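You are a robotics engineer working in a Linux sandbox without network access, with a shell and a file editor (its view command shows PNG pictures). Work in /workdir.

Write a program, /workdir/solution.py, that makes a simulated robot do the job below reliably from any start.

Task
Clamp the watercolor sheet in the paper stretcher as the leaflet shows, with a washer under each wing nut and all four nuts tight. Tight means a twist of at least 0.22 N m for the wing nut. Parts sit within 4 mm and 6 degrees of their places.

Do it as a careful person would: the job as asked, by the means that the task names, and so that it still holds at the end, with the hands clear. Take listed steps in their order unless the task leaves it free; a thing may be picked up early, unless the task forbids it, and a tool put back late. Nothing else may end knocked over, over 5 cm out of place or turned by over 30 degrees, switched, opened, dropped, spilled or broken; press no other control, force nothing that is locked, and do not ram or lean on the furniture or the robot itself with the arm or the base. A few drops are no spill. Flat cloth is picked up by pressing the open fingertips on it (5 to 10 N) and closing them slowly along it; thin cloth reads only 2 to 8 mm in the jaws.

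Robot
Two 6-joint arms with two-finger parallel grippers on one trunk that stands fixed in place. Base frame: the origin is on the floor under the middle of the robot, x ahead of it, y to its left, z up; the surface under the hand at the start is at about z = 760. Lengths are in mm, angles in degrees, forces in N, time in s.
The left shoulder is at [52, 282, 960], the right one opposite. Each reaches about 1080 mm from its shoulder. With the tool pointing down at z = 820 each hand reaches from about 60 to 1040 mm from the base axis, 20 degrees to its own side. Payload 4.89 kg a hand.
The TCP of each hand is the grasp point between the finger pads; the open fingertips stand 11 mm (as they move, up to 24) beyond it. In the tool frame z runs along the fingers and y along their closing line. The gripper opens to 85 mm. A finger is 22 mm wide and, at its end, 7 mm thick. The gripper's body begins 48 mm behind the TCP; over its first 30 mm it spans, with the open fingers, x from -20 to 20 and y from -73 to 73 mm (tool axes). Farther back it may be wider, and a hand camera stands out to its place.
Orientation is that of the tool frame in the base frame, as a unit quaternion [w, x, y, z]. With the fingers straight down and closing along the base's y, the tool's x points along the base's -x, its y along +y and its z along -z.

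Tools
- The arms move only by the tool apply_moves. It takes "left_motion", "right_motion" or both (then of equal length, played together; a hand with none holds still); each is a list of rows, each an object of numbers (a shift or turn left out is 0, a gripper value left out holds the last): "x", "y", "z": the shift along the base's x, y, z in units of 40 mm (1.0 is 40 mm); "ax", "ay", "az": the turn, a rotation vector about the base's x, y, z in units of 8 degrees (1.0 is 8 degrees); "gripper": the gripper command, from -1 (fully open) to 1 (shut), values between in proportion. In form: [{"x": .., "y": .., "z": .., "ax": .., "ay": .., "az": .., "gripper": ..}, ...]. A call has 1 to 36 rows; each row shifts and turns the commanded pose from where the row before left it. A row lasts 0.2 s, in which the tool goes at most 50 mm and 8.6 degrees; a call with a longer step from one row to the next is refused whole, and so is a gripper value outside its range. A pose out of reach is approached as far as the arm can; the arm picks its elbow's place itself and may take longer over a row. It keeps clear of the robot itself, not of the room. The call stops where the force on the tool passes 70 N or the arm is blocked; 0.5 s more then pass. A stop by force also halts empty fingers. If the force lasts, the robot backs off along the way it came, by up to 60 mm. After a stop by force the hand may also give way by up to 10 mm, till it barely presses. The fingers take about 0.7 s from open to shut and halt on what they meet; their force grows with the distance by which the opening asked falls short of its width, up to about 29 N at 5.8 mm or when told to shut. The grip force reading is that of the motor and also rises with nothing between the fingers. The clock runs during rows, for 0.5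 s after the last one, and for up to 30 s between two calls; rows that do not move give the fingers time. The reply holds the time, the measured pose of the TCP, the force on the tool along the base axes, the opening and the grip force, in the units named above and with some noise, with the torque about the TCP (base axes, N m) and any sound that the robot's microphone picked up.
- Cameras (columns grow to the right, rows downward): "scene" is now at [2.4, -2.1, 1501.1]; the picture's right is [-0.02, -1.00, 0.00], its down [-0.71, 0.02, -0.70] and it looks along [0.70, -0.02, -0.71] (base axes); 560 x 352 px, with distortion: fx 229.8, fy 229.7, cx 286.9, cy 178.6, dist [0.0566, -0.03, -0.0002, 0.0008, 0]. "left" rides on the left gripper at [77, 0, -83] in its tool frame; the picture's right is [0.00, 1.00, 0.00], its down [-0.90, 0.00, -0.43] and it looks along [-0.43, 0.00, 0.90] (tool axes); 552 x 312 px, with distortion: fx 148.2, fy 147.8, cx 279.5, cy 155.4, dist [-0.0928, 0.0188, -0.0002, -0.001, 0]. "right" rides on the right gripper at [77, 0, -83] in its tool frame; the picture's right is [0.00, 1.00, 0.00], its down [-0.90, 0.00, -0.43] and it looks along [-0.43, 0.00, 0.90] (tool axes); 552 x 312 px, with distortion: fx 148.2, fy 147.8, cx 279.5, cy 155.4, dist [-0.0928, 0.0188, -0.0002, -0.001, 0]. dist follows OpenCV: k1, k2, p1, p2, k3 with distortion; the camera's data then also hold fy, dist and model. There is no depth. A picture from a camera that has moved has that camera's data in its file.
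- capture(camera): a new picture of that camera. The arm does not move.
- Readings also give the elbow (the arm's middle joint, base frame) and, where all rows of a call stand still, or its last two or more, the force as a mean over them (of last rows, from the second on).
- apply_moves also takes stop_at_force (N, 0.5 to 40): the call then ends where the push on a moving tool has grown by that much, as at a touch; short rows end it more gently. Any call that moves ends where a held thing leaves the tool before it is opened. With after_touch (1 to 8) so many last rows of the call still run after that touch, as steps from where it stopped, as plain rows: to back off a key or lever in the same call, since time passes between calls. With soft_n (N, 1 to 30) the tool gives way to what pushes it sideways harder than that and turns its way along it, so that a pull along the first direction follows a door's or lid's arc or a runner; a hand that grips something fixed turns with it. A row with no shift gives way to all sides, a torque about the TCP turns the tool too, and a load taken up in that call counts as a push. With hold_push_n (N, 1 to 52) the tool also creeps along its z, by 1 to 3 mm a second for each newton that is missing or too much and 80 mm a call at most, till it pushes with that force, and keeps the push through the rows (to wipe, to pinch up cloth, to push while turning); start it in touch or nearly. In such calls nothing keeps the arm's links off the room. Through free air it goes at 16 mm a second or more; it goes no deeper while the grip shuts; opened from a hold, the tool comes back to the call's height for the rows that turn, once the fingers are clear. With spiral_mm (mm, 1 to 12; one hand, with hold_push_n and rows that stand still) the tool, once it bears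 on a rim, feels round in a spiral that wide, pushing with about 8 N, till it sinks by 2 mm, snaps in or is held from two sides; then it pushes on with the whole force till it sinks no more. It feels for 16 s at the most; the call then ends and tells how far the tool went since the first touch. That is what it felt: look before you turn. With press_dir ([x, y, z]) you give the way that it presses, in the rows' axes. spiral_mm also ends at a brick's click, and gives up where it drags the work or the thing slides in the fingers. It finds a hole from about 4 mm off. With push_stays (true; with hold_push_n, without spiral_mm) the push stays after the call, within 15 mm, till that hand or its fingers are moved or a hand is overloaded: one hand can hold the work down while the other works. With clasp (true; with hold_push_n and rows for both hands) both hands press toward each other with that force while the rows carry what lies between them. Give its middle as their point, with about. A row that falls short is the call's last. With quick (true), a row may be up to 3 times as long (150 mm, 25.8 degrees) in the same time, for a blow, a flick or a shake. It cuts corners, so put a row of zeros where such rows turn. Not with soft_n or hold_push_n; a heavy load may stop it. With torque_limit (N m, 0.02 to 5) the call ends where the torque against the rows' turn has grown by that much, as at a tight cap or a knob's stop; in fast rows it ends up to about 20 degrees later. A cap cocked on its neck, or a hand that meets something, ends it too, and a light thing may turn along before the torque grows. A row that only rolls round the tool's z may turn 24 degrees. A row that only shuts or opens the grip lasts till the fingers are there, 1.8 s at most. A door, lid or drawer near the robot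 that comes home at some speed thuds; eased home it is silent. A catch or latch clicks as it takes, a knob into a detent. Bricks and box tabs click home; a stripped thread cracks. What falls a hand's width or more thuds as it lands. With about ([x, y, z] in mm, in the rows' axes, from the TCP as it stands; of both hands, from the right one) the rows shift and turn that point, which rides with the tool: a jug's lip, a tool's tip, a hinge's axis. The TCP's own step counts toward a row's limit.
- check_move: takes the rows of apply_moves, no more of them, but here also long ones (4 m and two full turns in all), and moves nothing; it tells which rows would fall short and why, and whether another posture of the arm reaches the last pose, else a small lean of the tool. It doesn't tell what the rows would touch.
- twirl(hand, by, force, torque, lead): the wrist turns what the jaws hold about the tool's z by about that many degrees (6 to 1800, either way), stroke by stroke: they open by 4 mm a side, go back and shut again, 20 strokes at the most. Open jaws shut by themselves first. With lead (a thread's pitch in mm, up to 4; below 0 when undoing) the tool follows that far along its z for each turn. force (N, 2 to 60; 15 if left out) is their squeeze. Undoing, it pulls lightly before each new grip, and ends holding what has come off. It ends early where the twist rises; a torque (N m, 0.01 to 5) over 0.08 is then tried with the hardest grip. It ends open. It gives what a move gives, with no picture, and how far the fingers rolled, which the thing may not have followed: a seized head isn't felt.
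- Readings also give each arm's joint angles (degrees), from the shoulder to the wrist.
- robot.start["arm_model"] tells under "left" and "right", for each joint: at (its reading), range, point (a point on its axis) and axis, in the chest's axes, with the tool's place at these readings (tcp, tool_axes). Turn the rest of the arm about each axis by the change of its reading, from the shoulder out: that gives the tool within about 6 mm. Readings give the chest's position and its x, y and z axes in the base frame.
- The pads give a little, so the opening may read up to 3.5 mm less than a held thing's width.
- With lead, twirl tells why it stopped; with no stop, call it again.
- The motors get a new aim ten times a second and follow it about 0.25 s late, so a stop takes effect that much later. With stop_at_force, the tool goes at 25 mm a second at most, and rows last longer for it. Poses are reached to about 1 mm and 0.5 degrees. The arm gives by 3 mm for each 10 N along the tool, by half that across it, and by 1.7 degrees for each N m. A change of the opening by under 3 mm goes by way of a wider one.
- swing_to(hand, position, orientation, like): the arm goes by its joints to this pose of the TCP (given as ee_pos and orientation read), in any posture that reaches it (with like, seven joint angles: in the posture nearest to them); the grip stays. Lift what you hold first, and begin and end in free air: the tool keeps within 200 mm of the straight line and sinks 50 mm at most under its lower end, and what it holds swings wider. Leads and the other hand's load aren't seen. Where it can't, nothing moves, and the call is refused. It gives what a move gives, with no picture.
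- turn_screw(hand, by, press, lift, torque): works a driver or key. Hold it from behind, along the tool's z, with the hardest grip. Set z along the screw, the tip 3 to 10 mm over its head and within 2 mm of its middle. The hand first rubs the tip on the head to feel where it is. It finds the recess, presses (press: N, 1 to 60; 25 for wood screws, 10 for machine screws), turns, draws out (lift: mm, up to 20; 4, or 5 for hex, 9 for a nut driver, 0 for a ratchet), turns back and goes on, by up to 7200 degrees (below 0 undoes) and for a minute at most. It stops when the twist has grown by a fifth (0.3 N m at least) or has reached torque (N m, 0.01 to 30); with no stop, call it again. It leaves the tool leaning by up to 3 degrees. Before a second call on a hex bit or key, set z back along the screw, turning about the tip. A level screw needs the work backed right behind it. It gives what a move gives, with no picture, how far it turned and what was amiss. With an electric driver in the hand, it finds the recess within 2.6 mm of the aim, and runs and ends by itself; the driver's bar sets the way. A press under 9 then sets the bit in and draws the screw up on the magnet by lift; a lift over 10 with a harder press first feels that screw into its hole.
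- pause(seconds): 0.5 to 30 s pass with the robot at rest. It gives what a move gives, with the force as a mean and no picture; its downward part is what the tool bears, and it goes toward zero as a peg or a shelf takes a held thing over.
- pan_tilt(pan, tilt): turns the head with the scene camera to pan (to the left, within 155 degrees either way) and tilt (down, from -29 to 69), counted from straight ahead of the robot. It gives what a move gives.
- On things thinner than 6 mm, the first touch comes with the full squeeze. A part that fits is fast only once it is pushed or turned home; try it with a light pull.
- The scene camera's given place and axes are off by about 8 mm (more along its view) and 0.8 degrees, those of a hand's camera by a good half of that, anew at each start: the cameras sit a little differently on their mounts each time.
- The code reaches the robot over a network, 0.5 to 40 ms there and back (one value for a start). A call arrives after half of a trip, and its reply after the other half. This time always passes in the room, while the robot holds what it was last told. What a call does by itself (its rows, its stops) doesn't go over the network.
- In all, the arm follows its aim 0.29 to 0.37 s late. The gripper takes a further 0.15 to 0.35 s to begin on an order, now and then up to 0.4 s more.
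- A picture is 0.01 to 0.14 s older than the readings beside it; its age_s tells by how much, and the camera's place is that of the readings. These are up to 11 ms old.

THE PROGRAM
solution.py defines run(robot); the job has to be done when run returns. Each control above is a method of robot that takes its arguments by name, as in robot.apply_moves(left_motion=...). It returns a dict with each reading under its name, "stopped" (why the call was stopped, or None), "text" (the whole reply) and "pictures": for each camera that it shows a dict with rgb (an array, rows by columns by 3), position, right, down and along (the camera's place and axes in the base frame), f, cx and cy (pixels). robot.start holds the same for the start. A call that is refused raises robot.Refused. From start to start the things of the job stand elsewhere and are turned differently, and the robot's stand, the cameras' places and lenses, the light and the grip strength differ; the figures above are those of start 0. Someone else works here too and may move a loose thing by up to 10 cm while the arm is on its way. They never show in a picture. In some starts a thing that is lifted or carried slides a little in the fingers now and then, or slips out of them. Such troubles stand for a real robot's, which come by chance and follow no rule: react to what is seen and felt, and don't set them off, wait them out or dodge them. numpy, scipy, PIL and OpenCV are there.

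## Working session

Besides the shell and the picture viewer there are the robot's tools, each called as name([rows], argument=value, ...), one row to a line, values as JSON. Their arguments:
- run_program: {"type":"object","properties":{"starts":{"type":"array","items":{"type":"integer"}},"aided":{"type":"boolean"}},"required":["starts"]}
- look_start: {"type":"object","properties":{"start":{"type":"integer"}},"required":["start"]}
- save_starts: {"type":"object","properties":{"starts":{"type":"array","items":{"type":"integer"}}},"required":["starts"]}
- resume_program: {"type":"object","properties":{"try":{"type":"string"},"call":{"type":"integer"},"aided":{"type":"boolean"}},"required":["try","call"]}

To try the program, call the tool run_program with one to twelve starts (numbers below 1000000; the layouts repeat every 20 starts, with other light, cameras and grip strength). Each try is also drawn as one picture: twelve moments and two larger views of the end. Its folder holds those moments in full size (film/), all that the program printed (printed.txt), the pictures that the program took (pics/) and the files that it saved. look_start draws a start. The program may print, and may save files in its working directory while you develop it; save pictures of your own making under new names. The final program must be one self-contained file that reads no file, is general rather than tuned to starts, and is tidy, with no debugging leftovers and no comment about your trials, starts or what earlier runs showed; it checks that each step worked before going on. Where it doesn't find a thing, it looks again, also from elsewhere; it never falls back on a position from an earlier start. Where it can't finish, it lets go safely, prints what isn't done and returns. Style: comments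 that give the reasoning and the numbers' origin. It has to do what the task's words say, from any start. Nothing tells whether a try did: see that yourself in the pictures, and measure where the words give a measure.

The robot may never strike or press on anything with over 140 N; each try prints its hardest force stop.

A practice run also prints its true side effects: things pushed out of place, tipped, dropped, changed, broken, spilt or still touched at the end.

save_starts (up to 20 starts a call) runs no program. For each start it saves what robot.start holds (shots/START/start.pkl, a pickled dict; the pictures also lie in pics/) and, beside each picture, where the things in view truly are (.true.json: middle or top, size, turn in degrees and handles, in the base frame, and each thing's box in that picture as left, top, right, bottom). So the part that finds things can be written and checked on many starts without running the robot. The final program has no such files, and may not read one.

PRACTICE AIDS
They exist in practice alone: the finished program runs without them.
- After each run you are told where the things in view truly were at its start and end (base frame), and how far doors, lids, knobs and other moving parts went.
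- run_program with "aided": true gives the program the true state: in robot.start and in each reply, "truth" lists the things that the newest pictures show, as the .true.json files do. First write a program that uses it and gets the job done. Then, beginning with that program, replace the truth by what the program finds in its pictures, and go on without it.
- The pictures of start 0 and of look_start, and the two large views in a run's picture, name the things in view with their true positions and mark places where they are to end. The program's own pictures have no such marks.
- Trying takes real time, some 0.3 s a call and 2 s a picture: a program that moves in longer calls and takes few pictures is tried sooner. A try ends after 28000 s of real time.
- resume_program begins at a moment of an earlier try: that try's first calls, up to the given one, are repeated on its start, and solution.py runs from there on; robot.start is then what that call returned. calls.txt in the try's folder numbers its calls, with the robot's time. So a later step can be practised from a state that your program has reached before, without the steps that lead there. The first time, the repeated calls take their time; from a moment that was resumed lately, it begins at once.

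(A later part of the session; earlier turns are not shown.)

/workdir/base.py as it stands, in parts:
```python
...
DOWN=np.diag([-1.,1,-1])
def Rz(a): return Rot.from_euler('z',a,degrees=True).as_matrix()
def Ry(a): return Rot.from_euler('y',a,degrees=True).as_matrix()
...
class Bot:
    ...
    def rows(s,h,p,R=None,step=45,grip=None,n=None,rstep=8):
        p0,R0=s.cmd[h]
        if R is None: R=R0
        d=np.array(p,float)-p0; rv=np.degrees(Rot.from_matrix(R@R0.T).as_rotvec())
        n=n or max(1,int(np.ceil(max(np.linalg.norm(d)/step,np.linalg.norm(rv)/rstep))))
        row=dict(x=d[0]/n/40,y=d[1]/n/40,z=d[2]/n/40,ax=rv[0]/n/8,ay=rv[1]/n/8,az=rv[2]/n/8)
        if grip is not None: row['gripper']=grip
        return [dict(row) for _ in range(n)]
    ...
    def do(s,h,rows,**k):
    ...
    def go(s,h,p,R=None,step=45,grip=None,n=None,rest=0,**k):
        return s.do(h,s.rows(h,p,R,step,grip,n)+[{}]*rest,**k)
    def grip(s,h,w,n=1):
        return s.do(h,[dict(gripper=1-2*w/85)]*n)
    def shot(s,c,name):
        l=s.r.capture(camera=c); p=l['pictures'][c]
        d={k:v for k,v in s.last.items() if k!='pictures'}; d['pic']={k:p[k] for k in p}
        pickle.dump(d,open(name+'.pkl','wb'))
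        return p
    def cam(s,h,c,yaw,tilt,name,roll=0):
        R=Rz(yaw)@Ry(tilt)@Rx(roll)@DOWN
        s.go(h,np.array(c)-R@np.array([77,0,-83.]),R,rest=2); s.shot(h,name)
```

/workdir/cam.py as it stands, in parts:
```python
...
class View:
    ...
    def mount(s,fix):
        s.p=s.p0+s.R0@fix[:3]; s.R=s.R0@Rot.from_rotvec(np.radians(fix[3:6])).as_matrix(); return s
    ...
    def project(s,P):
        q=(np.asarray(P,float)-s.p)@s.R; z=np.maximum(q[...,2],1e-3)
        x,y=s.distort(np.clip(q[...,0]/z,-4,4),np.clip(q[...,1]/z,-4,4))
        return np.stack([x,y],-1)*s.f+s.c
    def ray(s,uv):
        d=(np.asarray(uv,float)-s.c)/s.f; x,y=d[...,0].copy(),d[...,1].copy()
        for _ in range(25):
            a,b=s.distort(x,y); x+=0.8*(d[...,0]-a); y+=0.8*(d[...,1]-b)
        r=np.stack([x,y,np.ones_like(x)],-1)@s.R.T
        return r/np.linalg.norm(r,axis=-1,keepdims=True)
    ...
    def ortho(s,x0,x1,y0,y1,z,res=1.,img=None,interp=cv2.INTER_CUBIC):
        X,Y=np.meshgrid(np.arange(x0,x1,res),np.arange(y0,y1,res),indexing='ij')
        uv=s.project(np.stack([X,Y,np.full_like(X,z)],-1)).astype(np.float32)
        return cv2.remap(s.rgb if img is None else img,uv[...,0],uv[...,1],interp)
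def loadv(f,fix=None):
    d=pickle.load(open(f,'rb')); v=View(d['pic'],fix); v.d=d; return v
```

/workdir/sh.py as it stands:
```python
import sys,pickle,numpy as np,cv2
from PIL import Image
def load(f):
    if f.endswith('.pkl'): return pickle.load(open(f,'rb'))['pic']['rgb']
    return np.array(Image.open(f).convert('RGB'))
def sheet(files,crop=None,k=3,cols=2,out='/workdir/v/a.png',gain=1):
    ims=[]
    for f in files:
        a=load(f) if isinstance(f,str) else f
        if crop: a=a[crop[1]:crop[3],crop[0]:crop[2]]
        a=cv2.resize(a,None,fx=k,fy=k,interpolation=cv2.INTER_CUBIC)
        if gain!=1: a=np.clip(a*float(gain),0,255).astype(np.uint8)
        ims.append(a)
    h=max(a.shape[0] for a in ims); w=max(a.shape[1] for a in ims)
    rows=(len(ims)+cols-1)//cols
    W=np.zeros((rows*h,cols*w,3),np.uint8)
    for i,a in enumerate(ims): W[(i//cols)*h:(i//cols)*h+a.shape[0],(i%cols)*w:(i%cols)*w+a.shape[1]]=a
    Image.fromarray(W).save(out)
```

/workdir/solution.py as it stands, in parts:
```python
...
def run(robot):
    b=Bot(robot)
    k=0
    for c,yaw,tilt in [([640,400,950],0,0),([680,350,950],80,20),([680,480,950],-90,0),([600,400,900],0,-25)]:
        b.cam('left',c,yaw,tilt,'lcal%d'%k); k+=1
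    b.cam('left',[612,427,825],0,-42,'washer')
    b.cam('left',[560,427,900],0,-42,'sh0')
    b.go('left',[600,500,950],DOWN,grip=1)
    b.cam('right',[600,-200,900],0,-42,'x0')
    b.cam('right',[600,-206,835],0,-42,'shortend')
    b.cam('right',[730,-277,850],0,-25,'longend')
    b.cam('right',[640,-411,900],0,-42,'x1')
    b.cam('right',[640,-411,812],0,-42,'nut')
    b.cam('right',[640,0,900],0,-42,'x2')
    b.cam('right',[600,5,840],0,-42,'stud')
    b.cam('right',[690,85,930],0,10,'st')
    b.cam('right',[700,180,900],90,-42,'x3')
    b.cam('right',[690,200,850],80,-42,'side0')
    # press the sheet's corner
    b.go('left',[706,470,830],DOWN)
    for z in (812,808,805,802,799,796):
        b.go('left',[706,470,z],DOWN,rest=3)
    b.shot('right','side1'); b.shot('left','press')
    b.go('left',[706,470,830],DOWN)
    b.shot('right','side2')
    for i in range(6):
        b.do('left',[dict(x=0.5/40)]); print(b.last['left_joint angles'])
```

View /workdir/v/a.png

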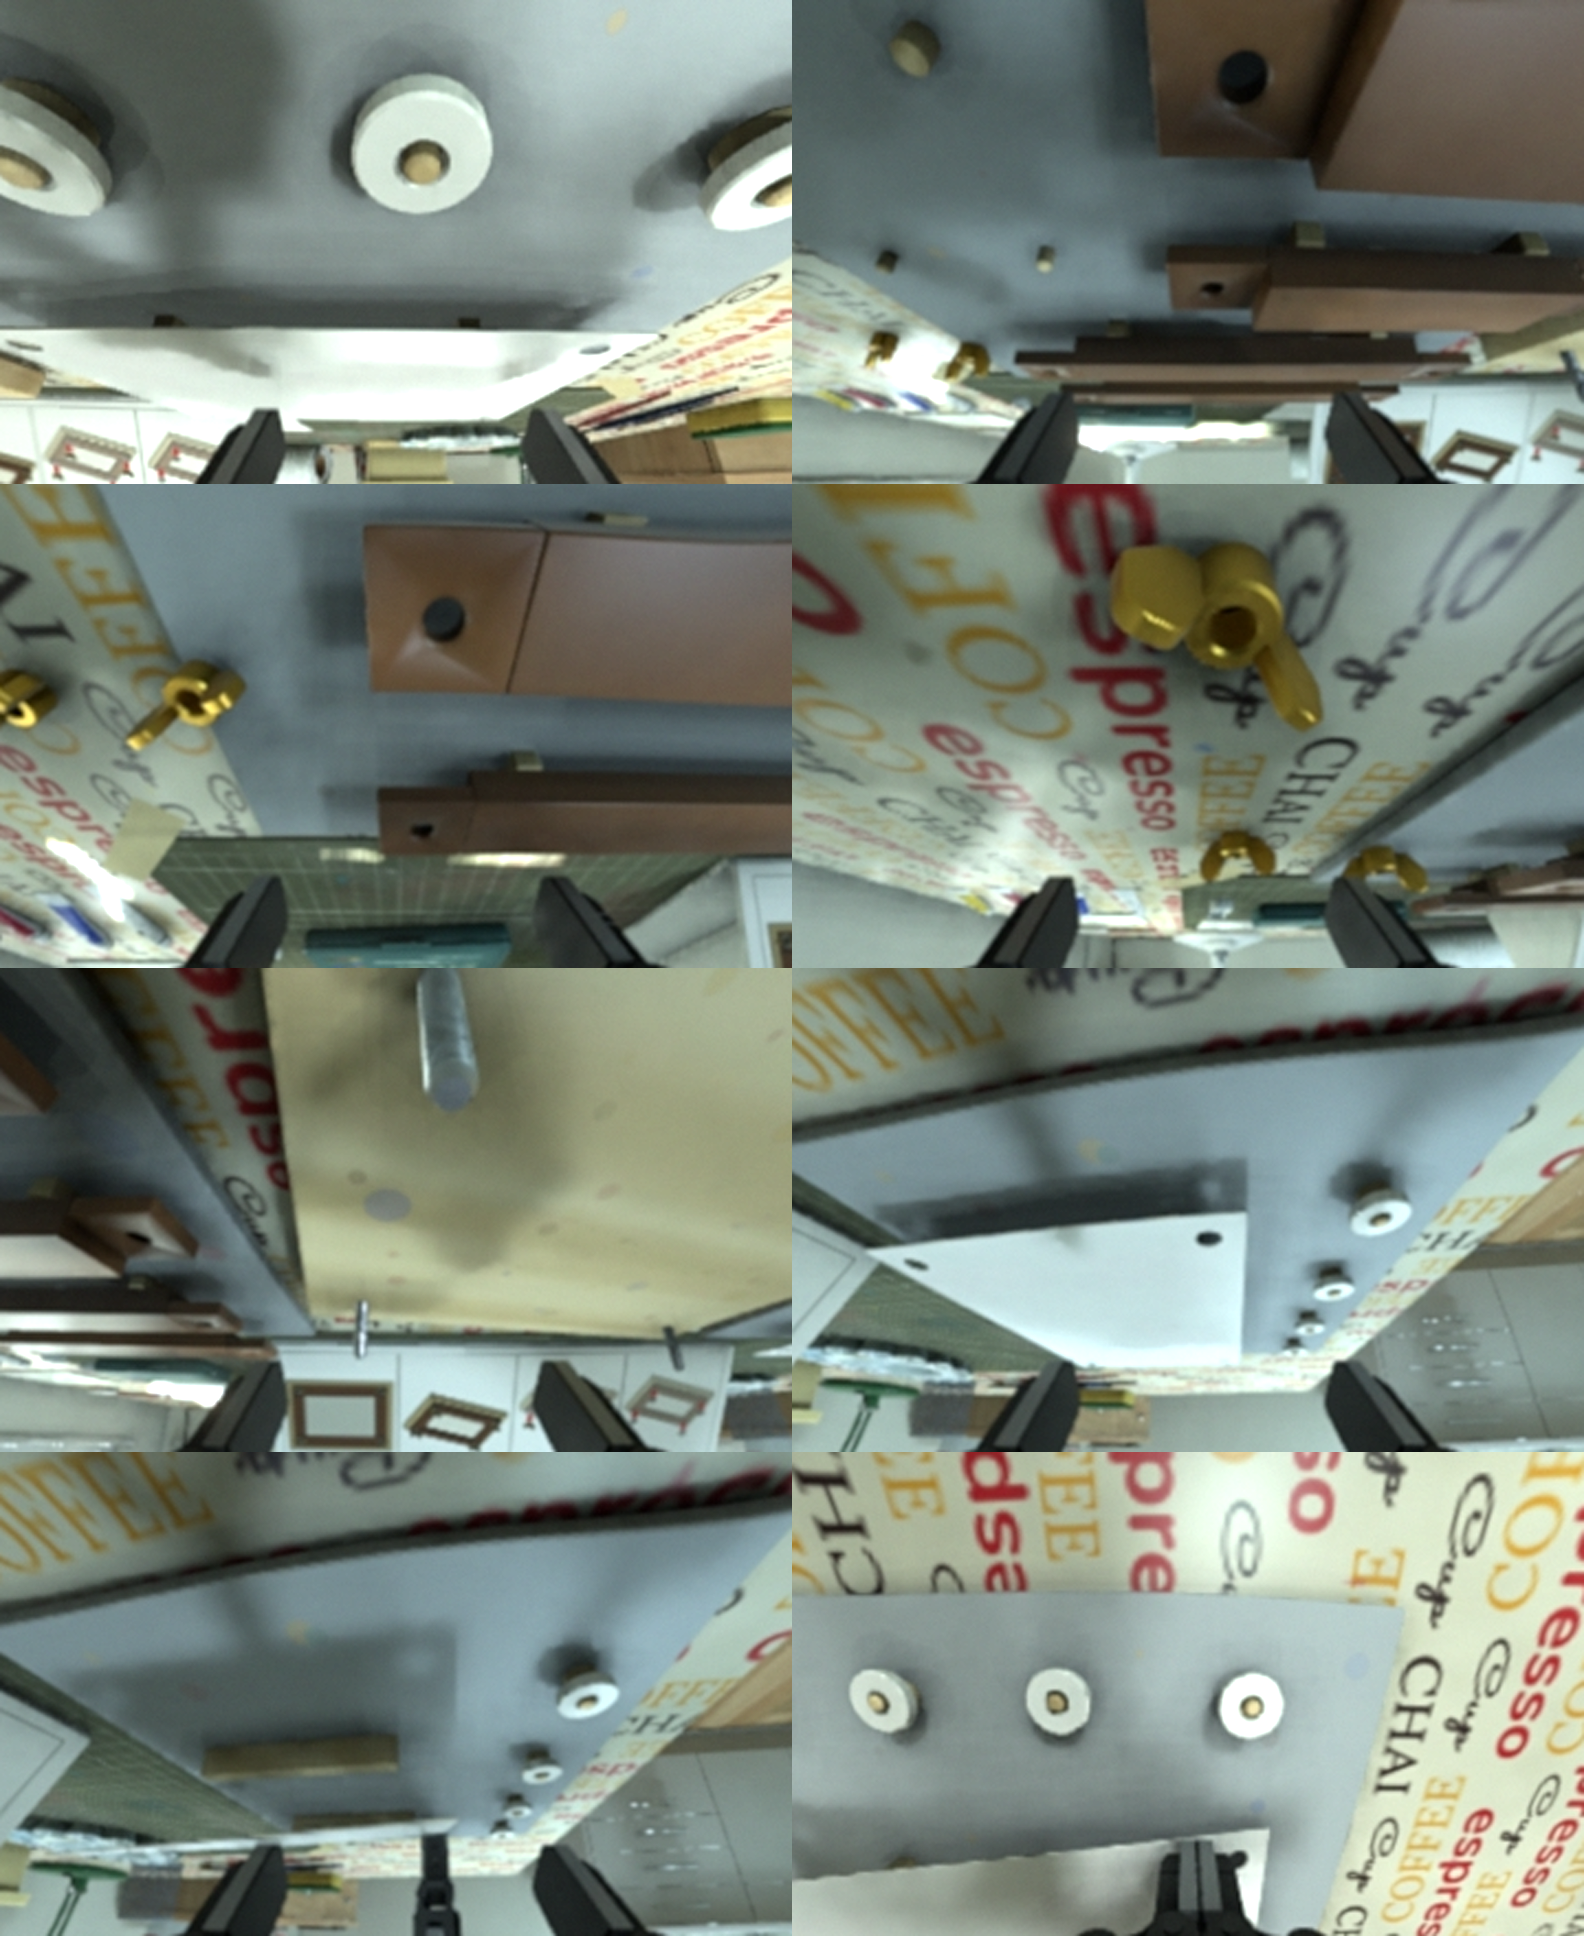

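```bash
cd /workdir; cat > calf.py <<'E'
from cam import *
import itertools
def calib(V,box,z=760):
    fix=np.zeros(6)
    mask=np.ones((312,552),np.uint8)*255; mask[180:]=0; mask[:, :40]=0; mask[:,-40:]=0; mask[:3]=0
    for it,rad in enumerate((22,4,3)):
        for v in V: v.mount(fix)
        O=[cv2.cvtColor(v.ortho(*box,z),cv2.COLOR_RGB2GRAY).astype(np.float32) for v in V]
        M=[cv2.erode(v.ortho(*box,z,img=mask,interp=cv2.INTER_NEAREST),np.ones((2*(10+rad)+1,)*2),borderValue=0) for v in V]
        pairs=[]
        for i,j in itertools.combinations(range(len(V)),2):
            pts=cv2.goodFeaturesToTrack(O[i],100,0.01,10,mask=M[i]&M[j],blockSize=9)
            if pts is None: continue
            A=[];B=[]
            for c,r in pts[:,0].astype(int):
                m=cv2.matchTemplate(O[j][r-10-rad:r+11+rad,c-10-rad:c+11+rad],O[i][r-10:r+11,c-10:c+11],cv2.TM_CCOEFF_NORMED)
                a,b=np.unravel_index(m.argmax(),m.shape)
                if m[a,b]<0.85 or not(0<a<2*rad and 0<b<2*rad): continue
                da=(m[a-1,b]-m[a+1,b])/(2*(m[a-1,b]-2*m[a,b]+m[a+1,b])); db=(m[a,b-1]-m[a,b+1])/(2*(m[a,b-1]-2*m[a,b]+m[a,b+1]))
                A.append([box[0]+r,box[2]+c,z]); B.append([box[0]+r+a+da-rad,box[2]+c+b+db-rad,z])
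            if A: pairs.append((i,j,V[i].ray(V[i].project(A))@V[i].R,V[j].ray(V[j].project(B))@V[j].R))
        def res(x):
            for v in V: v.mount(x)
            o=[]
            for i,j,a,b in pairs:
                ra=a@V[i].R.T; rb=b@V[j].R.T
                o.append(((V[i].p+ra*((z-V[i].p[2])/ra[:,2:]))-(V[j].p+rb*((z-V[j].p[2])/rb[:,2:])))[:,:2])
            return np.concatenate(o).ravel()
        r=least_squares(res,fix,loss='cauchy',f_scale=0.5)
        fix=r.x[:6]; print(r.x.round(2),len(r.fun)//2,np.median(abs(r.fun)))
    return fix
E
cat > m1.py <<'E'
from calf import *
from sh import sheet
d='runs/005_start0/'
fl=calib([loadv(d+f'lcal{i}.pkl') for i in range(4)],(540,860,180,680)); np.save('fixL0.npy',fl)
fr=np.load('fixR0.npy')
def tile(f,fix,x,y,z,r=20,res=0.1,gain=1.6):
    v=loadv(f,fix); a=np.clip(v.ortho(x-r,x+r,y-r,y+r,z,res)*gain,0,255).astype(np.uint8)
    n=a.shape[0]
    for k in range(0,n,int(round(5/res))): a[k,::4]=(255,0,0); a[::4,k]=(255,0,0)
    return a
yaw=np.radians(-100); e1=np.array([np.cos(yaw),np.sin(yaw)]); e2=np.array([-e1[1],e1[0]])
s=np.array([709,85])+92*e1-61*e2; print(s)
y2=np.radians(-92); f1=np.array([np.cos(y2),np.sin(y2)]); f2=np.array([-f1[1],f1[0]])
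h=np.array([770,394])+92*f1-61*f2; print(h)
sheet([tile(d+'washer.pkl',fl,650,427,780),tile(d+'shortend.pkl',fr,638,-206,783),tile(d+'longend.pkl',fr,758,-277,790),tile(d+'nut.pkl',fr,679,-411,770),
 tile(d+'stud.pkl',fr,*s,807),tile(d+'stud.pkl',fr,*s,778),tile(d+'side0.pkl',fr,*h,784.7),tile(d+'st.pkl',fr,*s,778)],k=1,cols=4)
E
python3 m1.py
```

```text
[-3.15 -1.61  5.06 -0.14  0.08 -0.11] 106 0.3774715912099822
[-3.47 -1.4   5.38 -0.08  0.14 -0.07] 147 0.12307496158297226
[-3.46 -1.39  5.46 -0.07  0.14 -0.06] 149 0.12035331285312623
[632.95109472   4.99022556]
[705.82640586 304.18491321]
```

View /workdir/v/a.png

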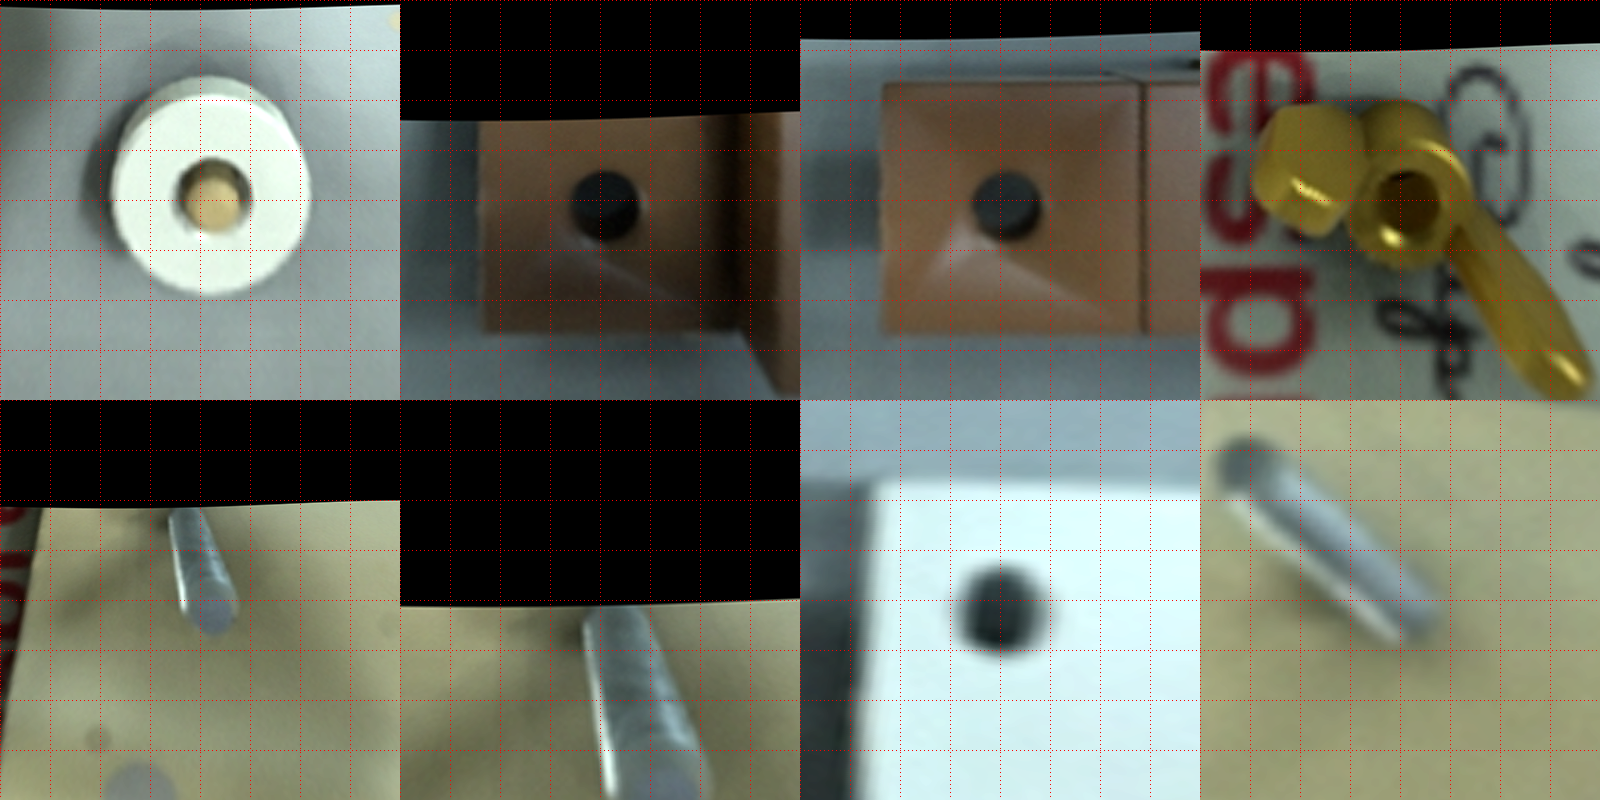

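```bash
cd /workdir; cat base.py > solution.py; cat >> solution.py <<'E'
def edge_R(yaw,pitch,side=1):
    # tool z along the heading, pitched down; closing line in the vertical plane
    z=np.array([np.cos(np.radians(pitch)),0,-np.sin(np.radians(pitch))]); x=np.array([0,side*1.,0])
    return Rz(yaw)@np.array([x,np.cross(z,x),z]).T
def run(robot):
    b=Bot(robot); h='right'
    b.go(h,[640,0,900],DOWN,rest=2)
    print('0.3 x'); 
    for i in range(10): b.do(h,[dict(x=0.3/40)])
    print('1.5 z')
    for i in range(8): b.do(h,[dict(z=-1.5/40)])
    print('8 z in 8 rows')
    for i in range(3): b.do(h,[dict(z=1/40)]*8)
    print('stop_at_force')
    for i in range(3): b.do(h,[dict(z=-5/40)],stop_at_force=3)
    print('push')
    for i in range(3): b.do(h,[{}]*2,hold_push_n=3)
    print('turn')
    for i in range(6): b.do(h,[dict(az=0.2/8)])
    b.go(h,[600,0,950],DOWN,rest=2)
    b.cam('right',[690,200,870],80,-42,'side0')
    h='left'
    yaw=-2; e=Rz(yaw)@np.array([1.,0,0]); edge=np.array([770,394,784.4])-74*e
    R=edge_R(yaw,36,1); w=14
    # the lower pad passes 2 mm under the edge, the tips reach 14 mm past it
    up=R[:,1]*np.sign(R[2,1])
    tcp=edge+R[:,2]*(14-24)+up*(w/2-2)
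    print(robot.check_move(left_motion=b.rows(h,tcp+[0,0,100],R))['text'])
    b.go(h,tcp-R[:,2]*60+[0,0,60],R,grip=1-2*w/85); print(b.last['left_joint angles'])
    b.go(h,tcp-R[:,2]*25,R,rest=2)
    b.go(h,tcp,R,rest=2,stop_at_force=5); b.shot('right','p0')
    b.grip(h,0); b.shot('right','p1')
    b.go(h,tcp+[4,0,30],edge_R(yaw,30,1),step=8,rest=2); b.shot('right','p2')
    b.go(h,tcp+[4,0,70],edge_R(yaw,20,1),step=8,rest=2); b.shot('right','p3'); b.shot('left','p4'); b.shot('scene','p5')
E
```

```text
(no output)
```

run_program(starts=[0])

```text
start 0: the program ran to its end; ended at 50 s after 50 calls; force stops 0; side effects: stretcher sheet is still touched; picture: runs/006_start0/film.png
truly, at the start (base frame, mm): paper stretcher middle [709.0, 85.0, 784.0], turned -100.0 degrees; watercolor sheet middle [770.0, 394.0, 785.0], turned -92.0 degrees; short lap bar middle [638.0, -145.0, 783.0], turned -90.0 degrees; long lap bar middle [758.0, -185.0, 783.0], turned -90.0 degrees; short lap bar middle [695.0, -145.0, 783.0], turned -90.0 degrees; long lap bar middle [815.0, -185.0, 783.0], turned -90.0 degrees; nylon washer middle [652.0, 487.0, 777.0], turned -92.0 degrees; nylon washer middle [650.0, 427.0, 777.0], turned -92.0 degrees; nylon washer middle [648.0, 367.0, 777.0], turned -92.0 degrees; nylon washer middle [646.0, 307.0, 777.0], turned -92.0 degrees; wing nut middle [782.0, -396.0, 770.0], turned -62.0 degrees; wing nut middle [587.0, -340.0, 770.0], turned 68.0 degrees; wing nut middle [679.0, -411.0, 770.0], turned 56.0 degrees; wing nut middle [779.0, -335.0, 778.0], turned -70.0 degrees; stretcher bar board middle [728.0, -200.0, 768.0], turned -90.0 degrees; paper rest board middle [734.0, 395.0, 772.0], turned -92.0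 degrees
truly, at the end (base frame, mm): paper stretcher middle [709.0, 85.0, 784.0], turned -100.0 degrees; watercolor sheet middle [774.0, 394.0, 836.0], turned -92.0 degrees; long lap bar middle [758.0, -185.0, 783.0], turned -90.0 degrees; nylon washer middle [652.0, 487.0, 777.0], turned -92.0 degrees; nylon washer middle [650.0, 427.0, 777.0], turned -92.0 degrees; nylon washer middle [648.0, 367.0, 777.0], turned -92.0 degrees; nylon washer middle [646.0, 307.0, 777.0], turned -92.0 degrees; paper rest board middle [734.0, 395.0, 772.0], turned -92.0 degrees; stretcher leaflet middle [970.0, 104.0, 895.0], turned -91.0 degrees; medium round brush middle [990.0, 665.0, 765.0], turned 2.0 degrees; flower palette middle [1117.0, 517.0, 770.0], turned -90.0 degrees
] e [-0.4  0.2  0.5] [0. 0. 0.] F [0.5, 0.6, 0.9] T [-0.01, 0.01, -0.02] w 85.1 0.2  
stop_at_force
23.9  r [642.7  -0.1 908.2] e [-0.3 -0.1  1.2] [0. 0. 0.] F [-0.1, 0.3, -0.5] T [-0.03, 0.02, 0.0] w 85.1 0.1  
24.8  r [643.7   0.3 903. ] e [0.7 0.3 1. ] [0. 0. 0.] F [-0.3, 0.4, -0.2] T [-0.02, 0.01, -0.01] w 85.1 0.0  
25.6  r [642.4  -0.  896.5] e [-0.6  0.  -0.5] [0. 0. 0.] F [-0.5, -0.5, -0.4] T [0.0, 0.0, 0.02] w 85.1 0.0  
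push
26.6  r [642.6   0.1 894.6] e [-0.4  0.1 -2.4] [0. 0. 0.] F [0.7, -0.2, -0.9] T [-0.02, 0.03, 0.02] w 85.1 0.2  
27.6  r [642.8   0.3 892.5] e [ 0.2  0.2 -2.1] [0. 0. 0.] F [0.5, -0.3, 0.1] T [-0.01, -0.04, -0.02] w 85.1 0.1  
28.6  r [642.6   0.1 889.5] e [-0.2 -0.2 -3. ] [0. 0. 0.] F [-0.2, -0.2, -0.1] T [0.01, 0.01, 0.01] w 85.1 0.1  
turn
29.4  r [642.5   0.1 889.5] e [-0.1  0.   0. ] [ 0.   0.  -0.2] F [-0.4, -0.2, 0.8] T [0.0, 0.0, -0.01] w 85.1 0.0  
30.2  r [642.5   0.1 889.5] e [-0.1  0.   0. ] [0.  0.  0.1] F [0.6, 0.7, -0.8] T [-0.01, -0.04, -0.02] w 85.1 0.0  
31.0  r [642.6   0.1 888.7] e [ 0.   0.  -0.8] [ 0.   0.  -0.1] F [0.2, 0.0, 0.4] T [0.02, -0.04, -0.02] w 85.1 0.0  
31.8  r [642.5   0.2 889.7] e [-0.1  0.1  0.2] [ 0.   0.  -0.3] F [0.2, -0.1, -1.0] T [0.02, 0.04, 0.05] w 85.1 0.0  
32.6  r [642.5   0.2 889.8] e [-0.1  0.1  0.3] [0. 0. 0.] F [0.6, 0.3, -0.3] T [0.03, -0.01, -0.02] w 85.1 0.1  
33.4  r [642.5   0.2 889.8] e [-0.1  0.1  0.3] [ 0.   0.  -0.2] F [0.5, 0.7, 0.3] T [0.03, -0.02, 0.01] w 85.1 0.0  
34.8  r [601.9   0.2 951.9] e [1.9 0.2 1.9] [ 0.1 -0.1 -0.1] F [0.8, 0.0, -0.2] T [0.01, 0.0, 0.01] w 85.1 0.0  
38.2  r [708.5 312.3 861. ] e [-1.1  1.3  1.2] [-0.1 -0.2  0. ] F [0.4, -0.8, -0.3] T [0.01, -0.04, -0.01] w 85.1 0.2  
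every row is in reach
41.5  l [641.3 397.6 889.1] e [-1.1 -0.9 -0.5] [-0.2  0.2 -0.2] F [0.3, -0.1, 0.5] T [0.01, 0.02, 0.0] w 14.5 0.0  
[-18.1, 28.6, 0.0, 137.0, 217.5, 73.7, -102.3]
42.9  l [670.5 396.2 809.5] e [-0.2 -1.3  0.5] [-0.2  0.2 -0.1] F [-0.4, 0.7, -0.1] T [-0.03, -0.01, 0.02] w 14.5 0.2  
44.9  l [691.1 395.3 794.8] e [ 0.2 -1.5  0.5] [-0.2  0.2 -0.1] F [-0.3, -0.3, 0.3] T [-0.04, 0.0, 0.02] w 14.5 0.2  
46.3  l [690.8 395.3 796.3] e [-0.1 -1.5  2. ] [ 0.  -0.8 -0.1] F [-1.4, -0.4, 3.6] T [-0.07, -0.39, 0.05] w 9.0 28.6  
48.1  l [694.7 395.9 825.2] e [-0.2 -0.9  0.9] [ 0.  -0.6 -0.1] F [1.6, -2.0, 2.2] T [-0.07, -0.31, -0.08] w 4.0 24.5  
50.2  l [695.3 396.4 864.4] e [ 0.4 -0.4  0.1] [-0.  -0.1  0. ] F [-0.8, -0.1, 0.0] T [-0.02, 0.03, -0.02] w 1.4 21.5
```

```bash
cd /workdir; cat runs/006_start0/printed.txt | head -42| cut -c1-70; python3 -c "
from sh import *
d='runs/006_start0/'
sheet([d+x+'.pkl' for x in ['p0','p1','p2','p3','p4','p5']],crop=(150,40,450,240),k=2.2,gain=1.3,cols=3)
"
```

```text
2.1  r [641.    2.3 897.3] e [ 1.   2.3 -2.7] [0. 0. 0.] F [-0.1, -0.3
0.3 x
2.9  r [641.    0.9 898.4] e [ 0.7  0.9 -1.6] [0. 0. 0.] F [-0.7, 0.8,
3.7  r [640.9   0.9 898.3] e [ 0.3  0.9 -1.7] [0. 0. 0.] F [0.8, -0.3,
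4.5  r [640.9   1.1 899.4] e [-0.   1.1 -0.6] [0. 0. 0.] F [0.6, -0.2,
5.3  r [641.    0.1 899.3] e [-0.2  0.1 -0.7] [0. 0. 0.] F [-0.7, -0.2
6.1  r [640.9   0.1 899.2] e [-0.6  0.1 -0.8] [0. 0. 0.] F [-0.9, -0.5
6.9  r [640.9   0.1 899.2] e [-0.9  0.1 -0.8] [0. 0. 0.] F [-1.0, 0.0,
7.7  r [642.1   0.4 899.3] e [ 0.   0.4 -0.7] [0. 0. 0.] F [-0.1, -0.3
8.5  r [642.1   0.4 899.3] e [-0.3  0.4 -0.7] [0. 0. 0.] F [0.4, -0.4,
9.3  r [642.1  -0.9 899.5] e [-0.6 -0.9 -0.5] [0. 0. 0.] F [0.1, 0.0, 
10.1  r [642.1  -0.8 899.4] e [-0.9 -0.8 -0.6] [0. 0. 0.] F [1.1, -0.9
1.5 z
10.9  r [643.    0.1 898.1] e [ 0.   0.1 -0.4] [0. 0. 0.] F [0.0, -0.1
11.7  r [642.8   0.  896.2] e [-0.2  0.  -0.8] [0. 0. 0.] F [0.3, 0.2,
12.5  r [642.    0.3 895.1] e [-1.   0.3 -0.4] [0. 0. 0.] F [-0.2, 0.3
13.3  r [642.2   0.2 892.9] e [-0.8  0.2 -1.1] [0. 0. 0.] F [-0.2, -0.
14.1  r [642.    0.3 891.9] e [-1.   0.3 -0.6] [0. 0. 0.] F [0.3, -0.4
14.9  r [641.9   0.4 891.1] e [-1.1  0.4  0.1] [0. 0. 0.] F [0.2, -0.4
15.7  r [642.1   0.3 889.1] e [-0.9  0.3 -0.4] [0. 0. 0.] F [0.0, 0.8,
16.5  r [642.1   0.3 889.1] e [-0.9  0.3  1.1] [0. 0. 0.] F [0.2, 0.5,
8 z in 8 rows
18.7  r [643.8   0.1 896.3] e [0.8 0.1 0.3] [0. 0. 0.] F [-0.5, -1.0, 
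20.9  r [643.3   0.  903.5] e [ 0.3  0.  -0.5] [0. 0. 0.] F [-0.4, 0.5
23.1  r [642.6   0.2 912.5] e [-0.4  0.2  0.5] [0. 0. 0.] F [0.5, 0.6,
stop_at_force
23.9  r [642.7  -0.1 908.2] e [-0.3 -0.1  1.2] [0. 0. 0.] F [-0.1, 0.3
24.8  r [643.7   0.3 903. ] e [0.7 0.3 1. ] [0. 0. 0.] F [-0.3, 0.4, -
25.6  r [642.4  -0.  896.5] e [-0.6  0.  -0.5] [0. 0. 0.] F [-0.5, -0.
push
26.6  r [642.6   0.1 894.6] e [-0.4  0.1 -2.4] [0. 0. 0.] F [0.7, -0.2
27.6  r [642.8   0.3 892.5] e [ 0.2  0.2 -2.1] [0. 0. 0.] F [0.5, -0.3
28.6  r [642.6   0.1 889.5] e [-0.2 -0.2 -3. ] [0. 0. 0.] F [-0.2, -0.
turn
29.4  r [642.5   0.1 889.5] e [-0.1  0.   0. ] [ 0.   0.  -0.2] F [-0.
30.2  r [642.5   0.1 889.5] e [-0.1  0.   0. ] [0.  0.  0.1] F [0.6, 0
31.0  r [642.6   0.1 888.7] e [ 0.   0.  -0.8] [ 0.   0.  -0.1] F [0.2
31.8  r [642.5   0.2 889.7] e [-0.1  0.1  0.2] [ 0.   0.  -0.3] F [0.2
32.6  r [642.5   0.2 889.8] e [-0.1  0.1  0.3] [0. 0. 0.] F [0.6, 0.3,
33.4  r [642.5   0.2 889.8] e [-0.1  0.1  0.3] [ 0.   0.  -0.2] F [0.5
34.8  r [601.9   0.2 951.9] e [1.9 0.2 1.9] [ 0.1 -0.1 -0.1] F [0.8, 0
38.2  r [708.5 312.3 861. ] e [-1.1  1.3  1.2] [-0.1 -0.2  0. ] F [0.4
```

View /workdir/v/a.png

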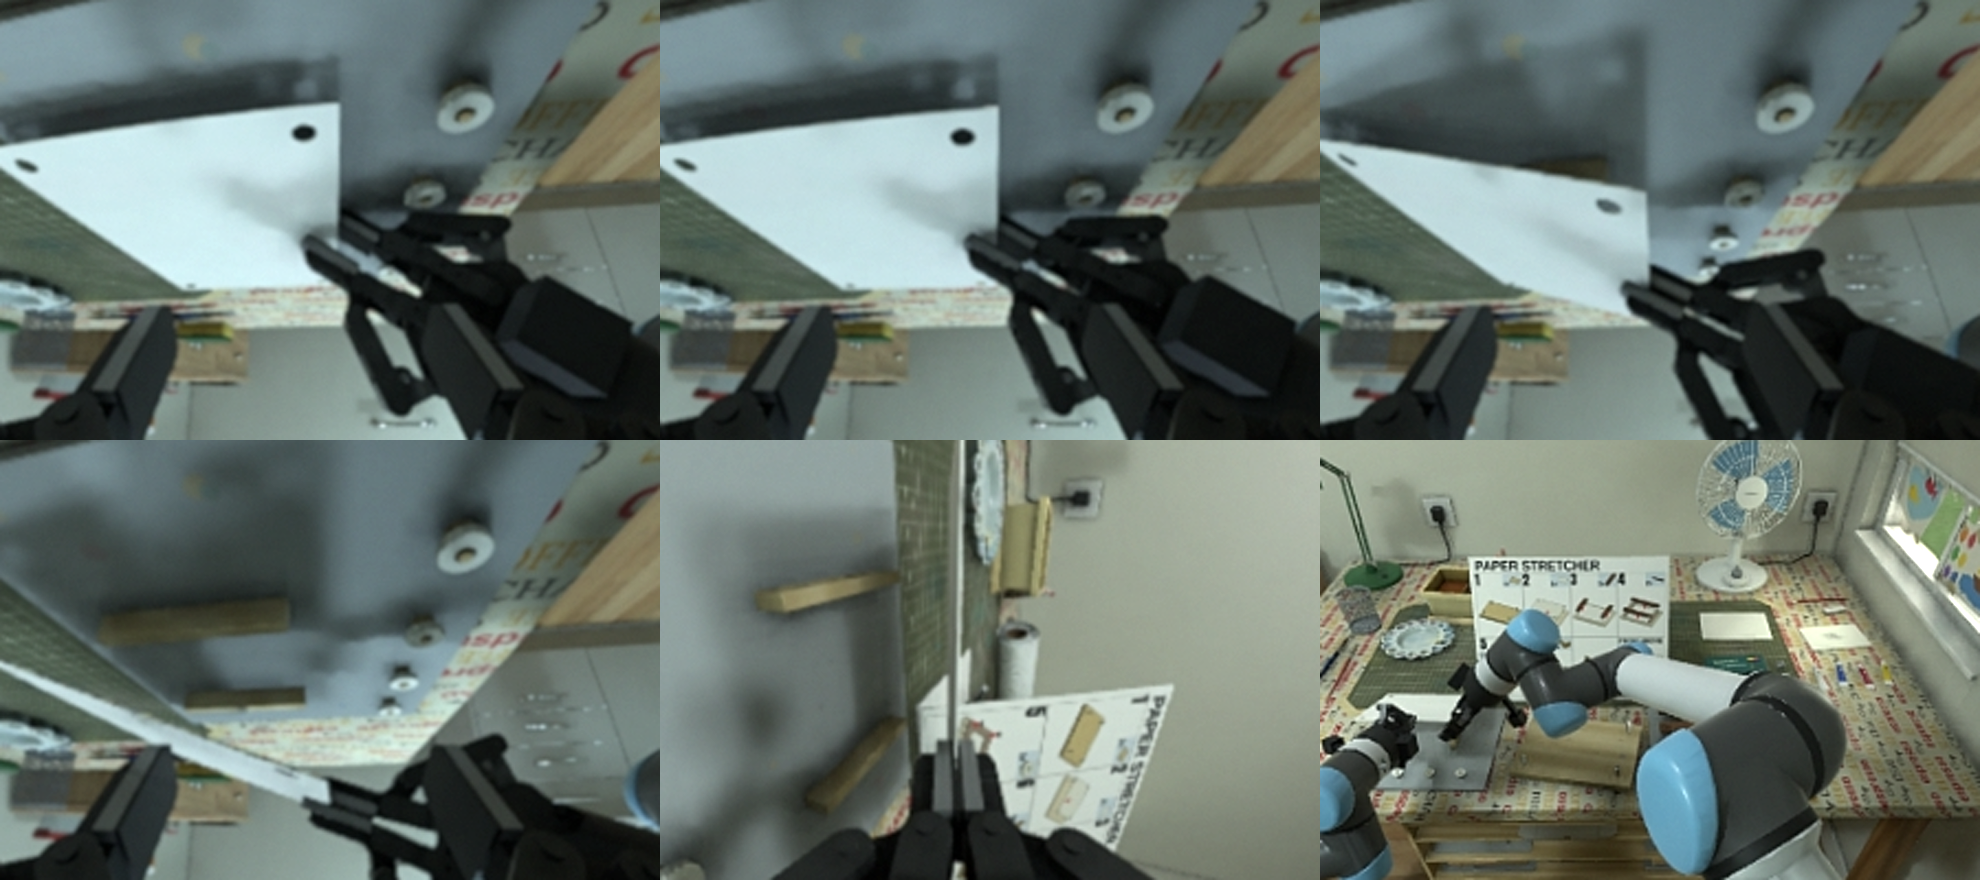

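```bash
cd /workdir; cat base.py > solution.py; cat >> solution.py <<'E'
def run(robot):
    b=Bot(robot); T=robot.start['truth']; t0=time.time()
    b.log=lambda *a: None
    tags=[]
    def shot(c,name):
        p=robot.capture(camera=c)['pictures'][c]; tags.append((name,c,{k:p[k] for k in p},b.pose(c)))
    def pose(c,yaw,tilt):
        R=Rz(yaw)@Ry(tilt)@DOWN
        return np.array(c,float)-R@np.array([77,0,-83.]),R
    def both(l,r):
        n=max(len(b.rows('left',*l)),len(b.rows('right',*r)))
        b.last=robot.apply_moves(left_motion=b.rows('left',*l,n=n)+[{}],right_motion=b.rows('right',*r,n=n)+[{}])
        b.cmd={'left':l,'right':r}
        if b.last['stopped']: print(b.last['stopped'])
    get=lambda n:[t for t in T if t['name']==n]
    S=np.array(get('paper stretcher')[0]['centre']); P=np.array(get('watercolor sheet')[0]['centre'])
    x=P[0]-36; yb=P[1]-590; yp=P[1]
    L=[([x-70,yp+40,1000],0,0),([x-20,yp+30,960],80,15),([x-20,yp+190,960],-80,0),([x-90,yp+110,910],0,-25)]
    Rr=[([x-70,yb+110,1010],0,0),([x-70,yb-150,1010],0,0),([x-30,yb-200,970],80,15),([x-30,yb-70,970],-80,0),([x-100,yb-170,910],0,-25)]
    L=[L[0]]+L
    for i,(l,r) in enumerate(zip(L,Rr)):
        both(pose(*l),pose(*r))
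        if i: shot('left','L%d'%i)
        shot('right','R%d'%i)
    both(pose([x-60,yp,930],0,0),pose([S[0]-45,S[1],950],0,0))
    shot('left','sheet'); shot('right','base')
    b.go('right',[x,yb,900],DOWN)
    for i,t in enumerate(get('wing nut')):
        c=np.array(t['centre']); b.go('right',[c[0]+55,c[1],830],DOWN,rest=1); shot('right','nutA%d'%i)
        yaw=(t['yaw']+90)%180-90
        b.go('right',[c[0],c[1],825],Rz(yaw)@DOWN,rest=1); shot('right','nutB%d'%i)
    for i,t in enumerate(get('short lap bar')+get('long lap bar')):
        c=np.array(t['centre']); b.go('right',[c[0]+45,c[1],845],DOWN,rest=1); shot('right','barA%d'%i)
        yaw=(t['yaw']+100)%180-100
        b.go('right',[c[0],c[1],850],Rz(yaw)@DOWN,rest=1); shot('right','barB%d'%i)
    pickle.dump(dict(tags=tags,truth=T,start={c:{k:p[k] for k in p} for c,p in robot.start['pictures'].items()}),open('data.pkl','wb'))
    print('real',time.time()-t0)
E
```

```text
(no output)
```

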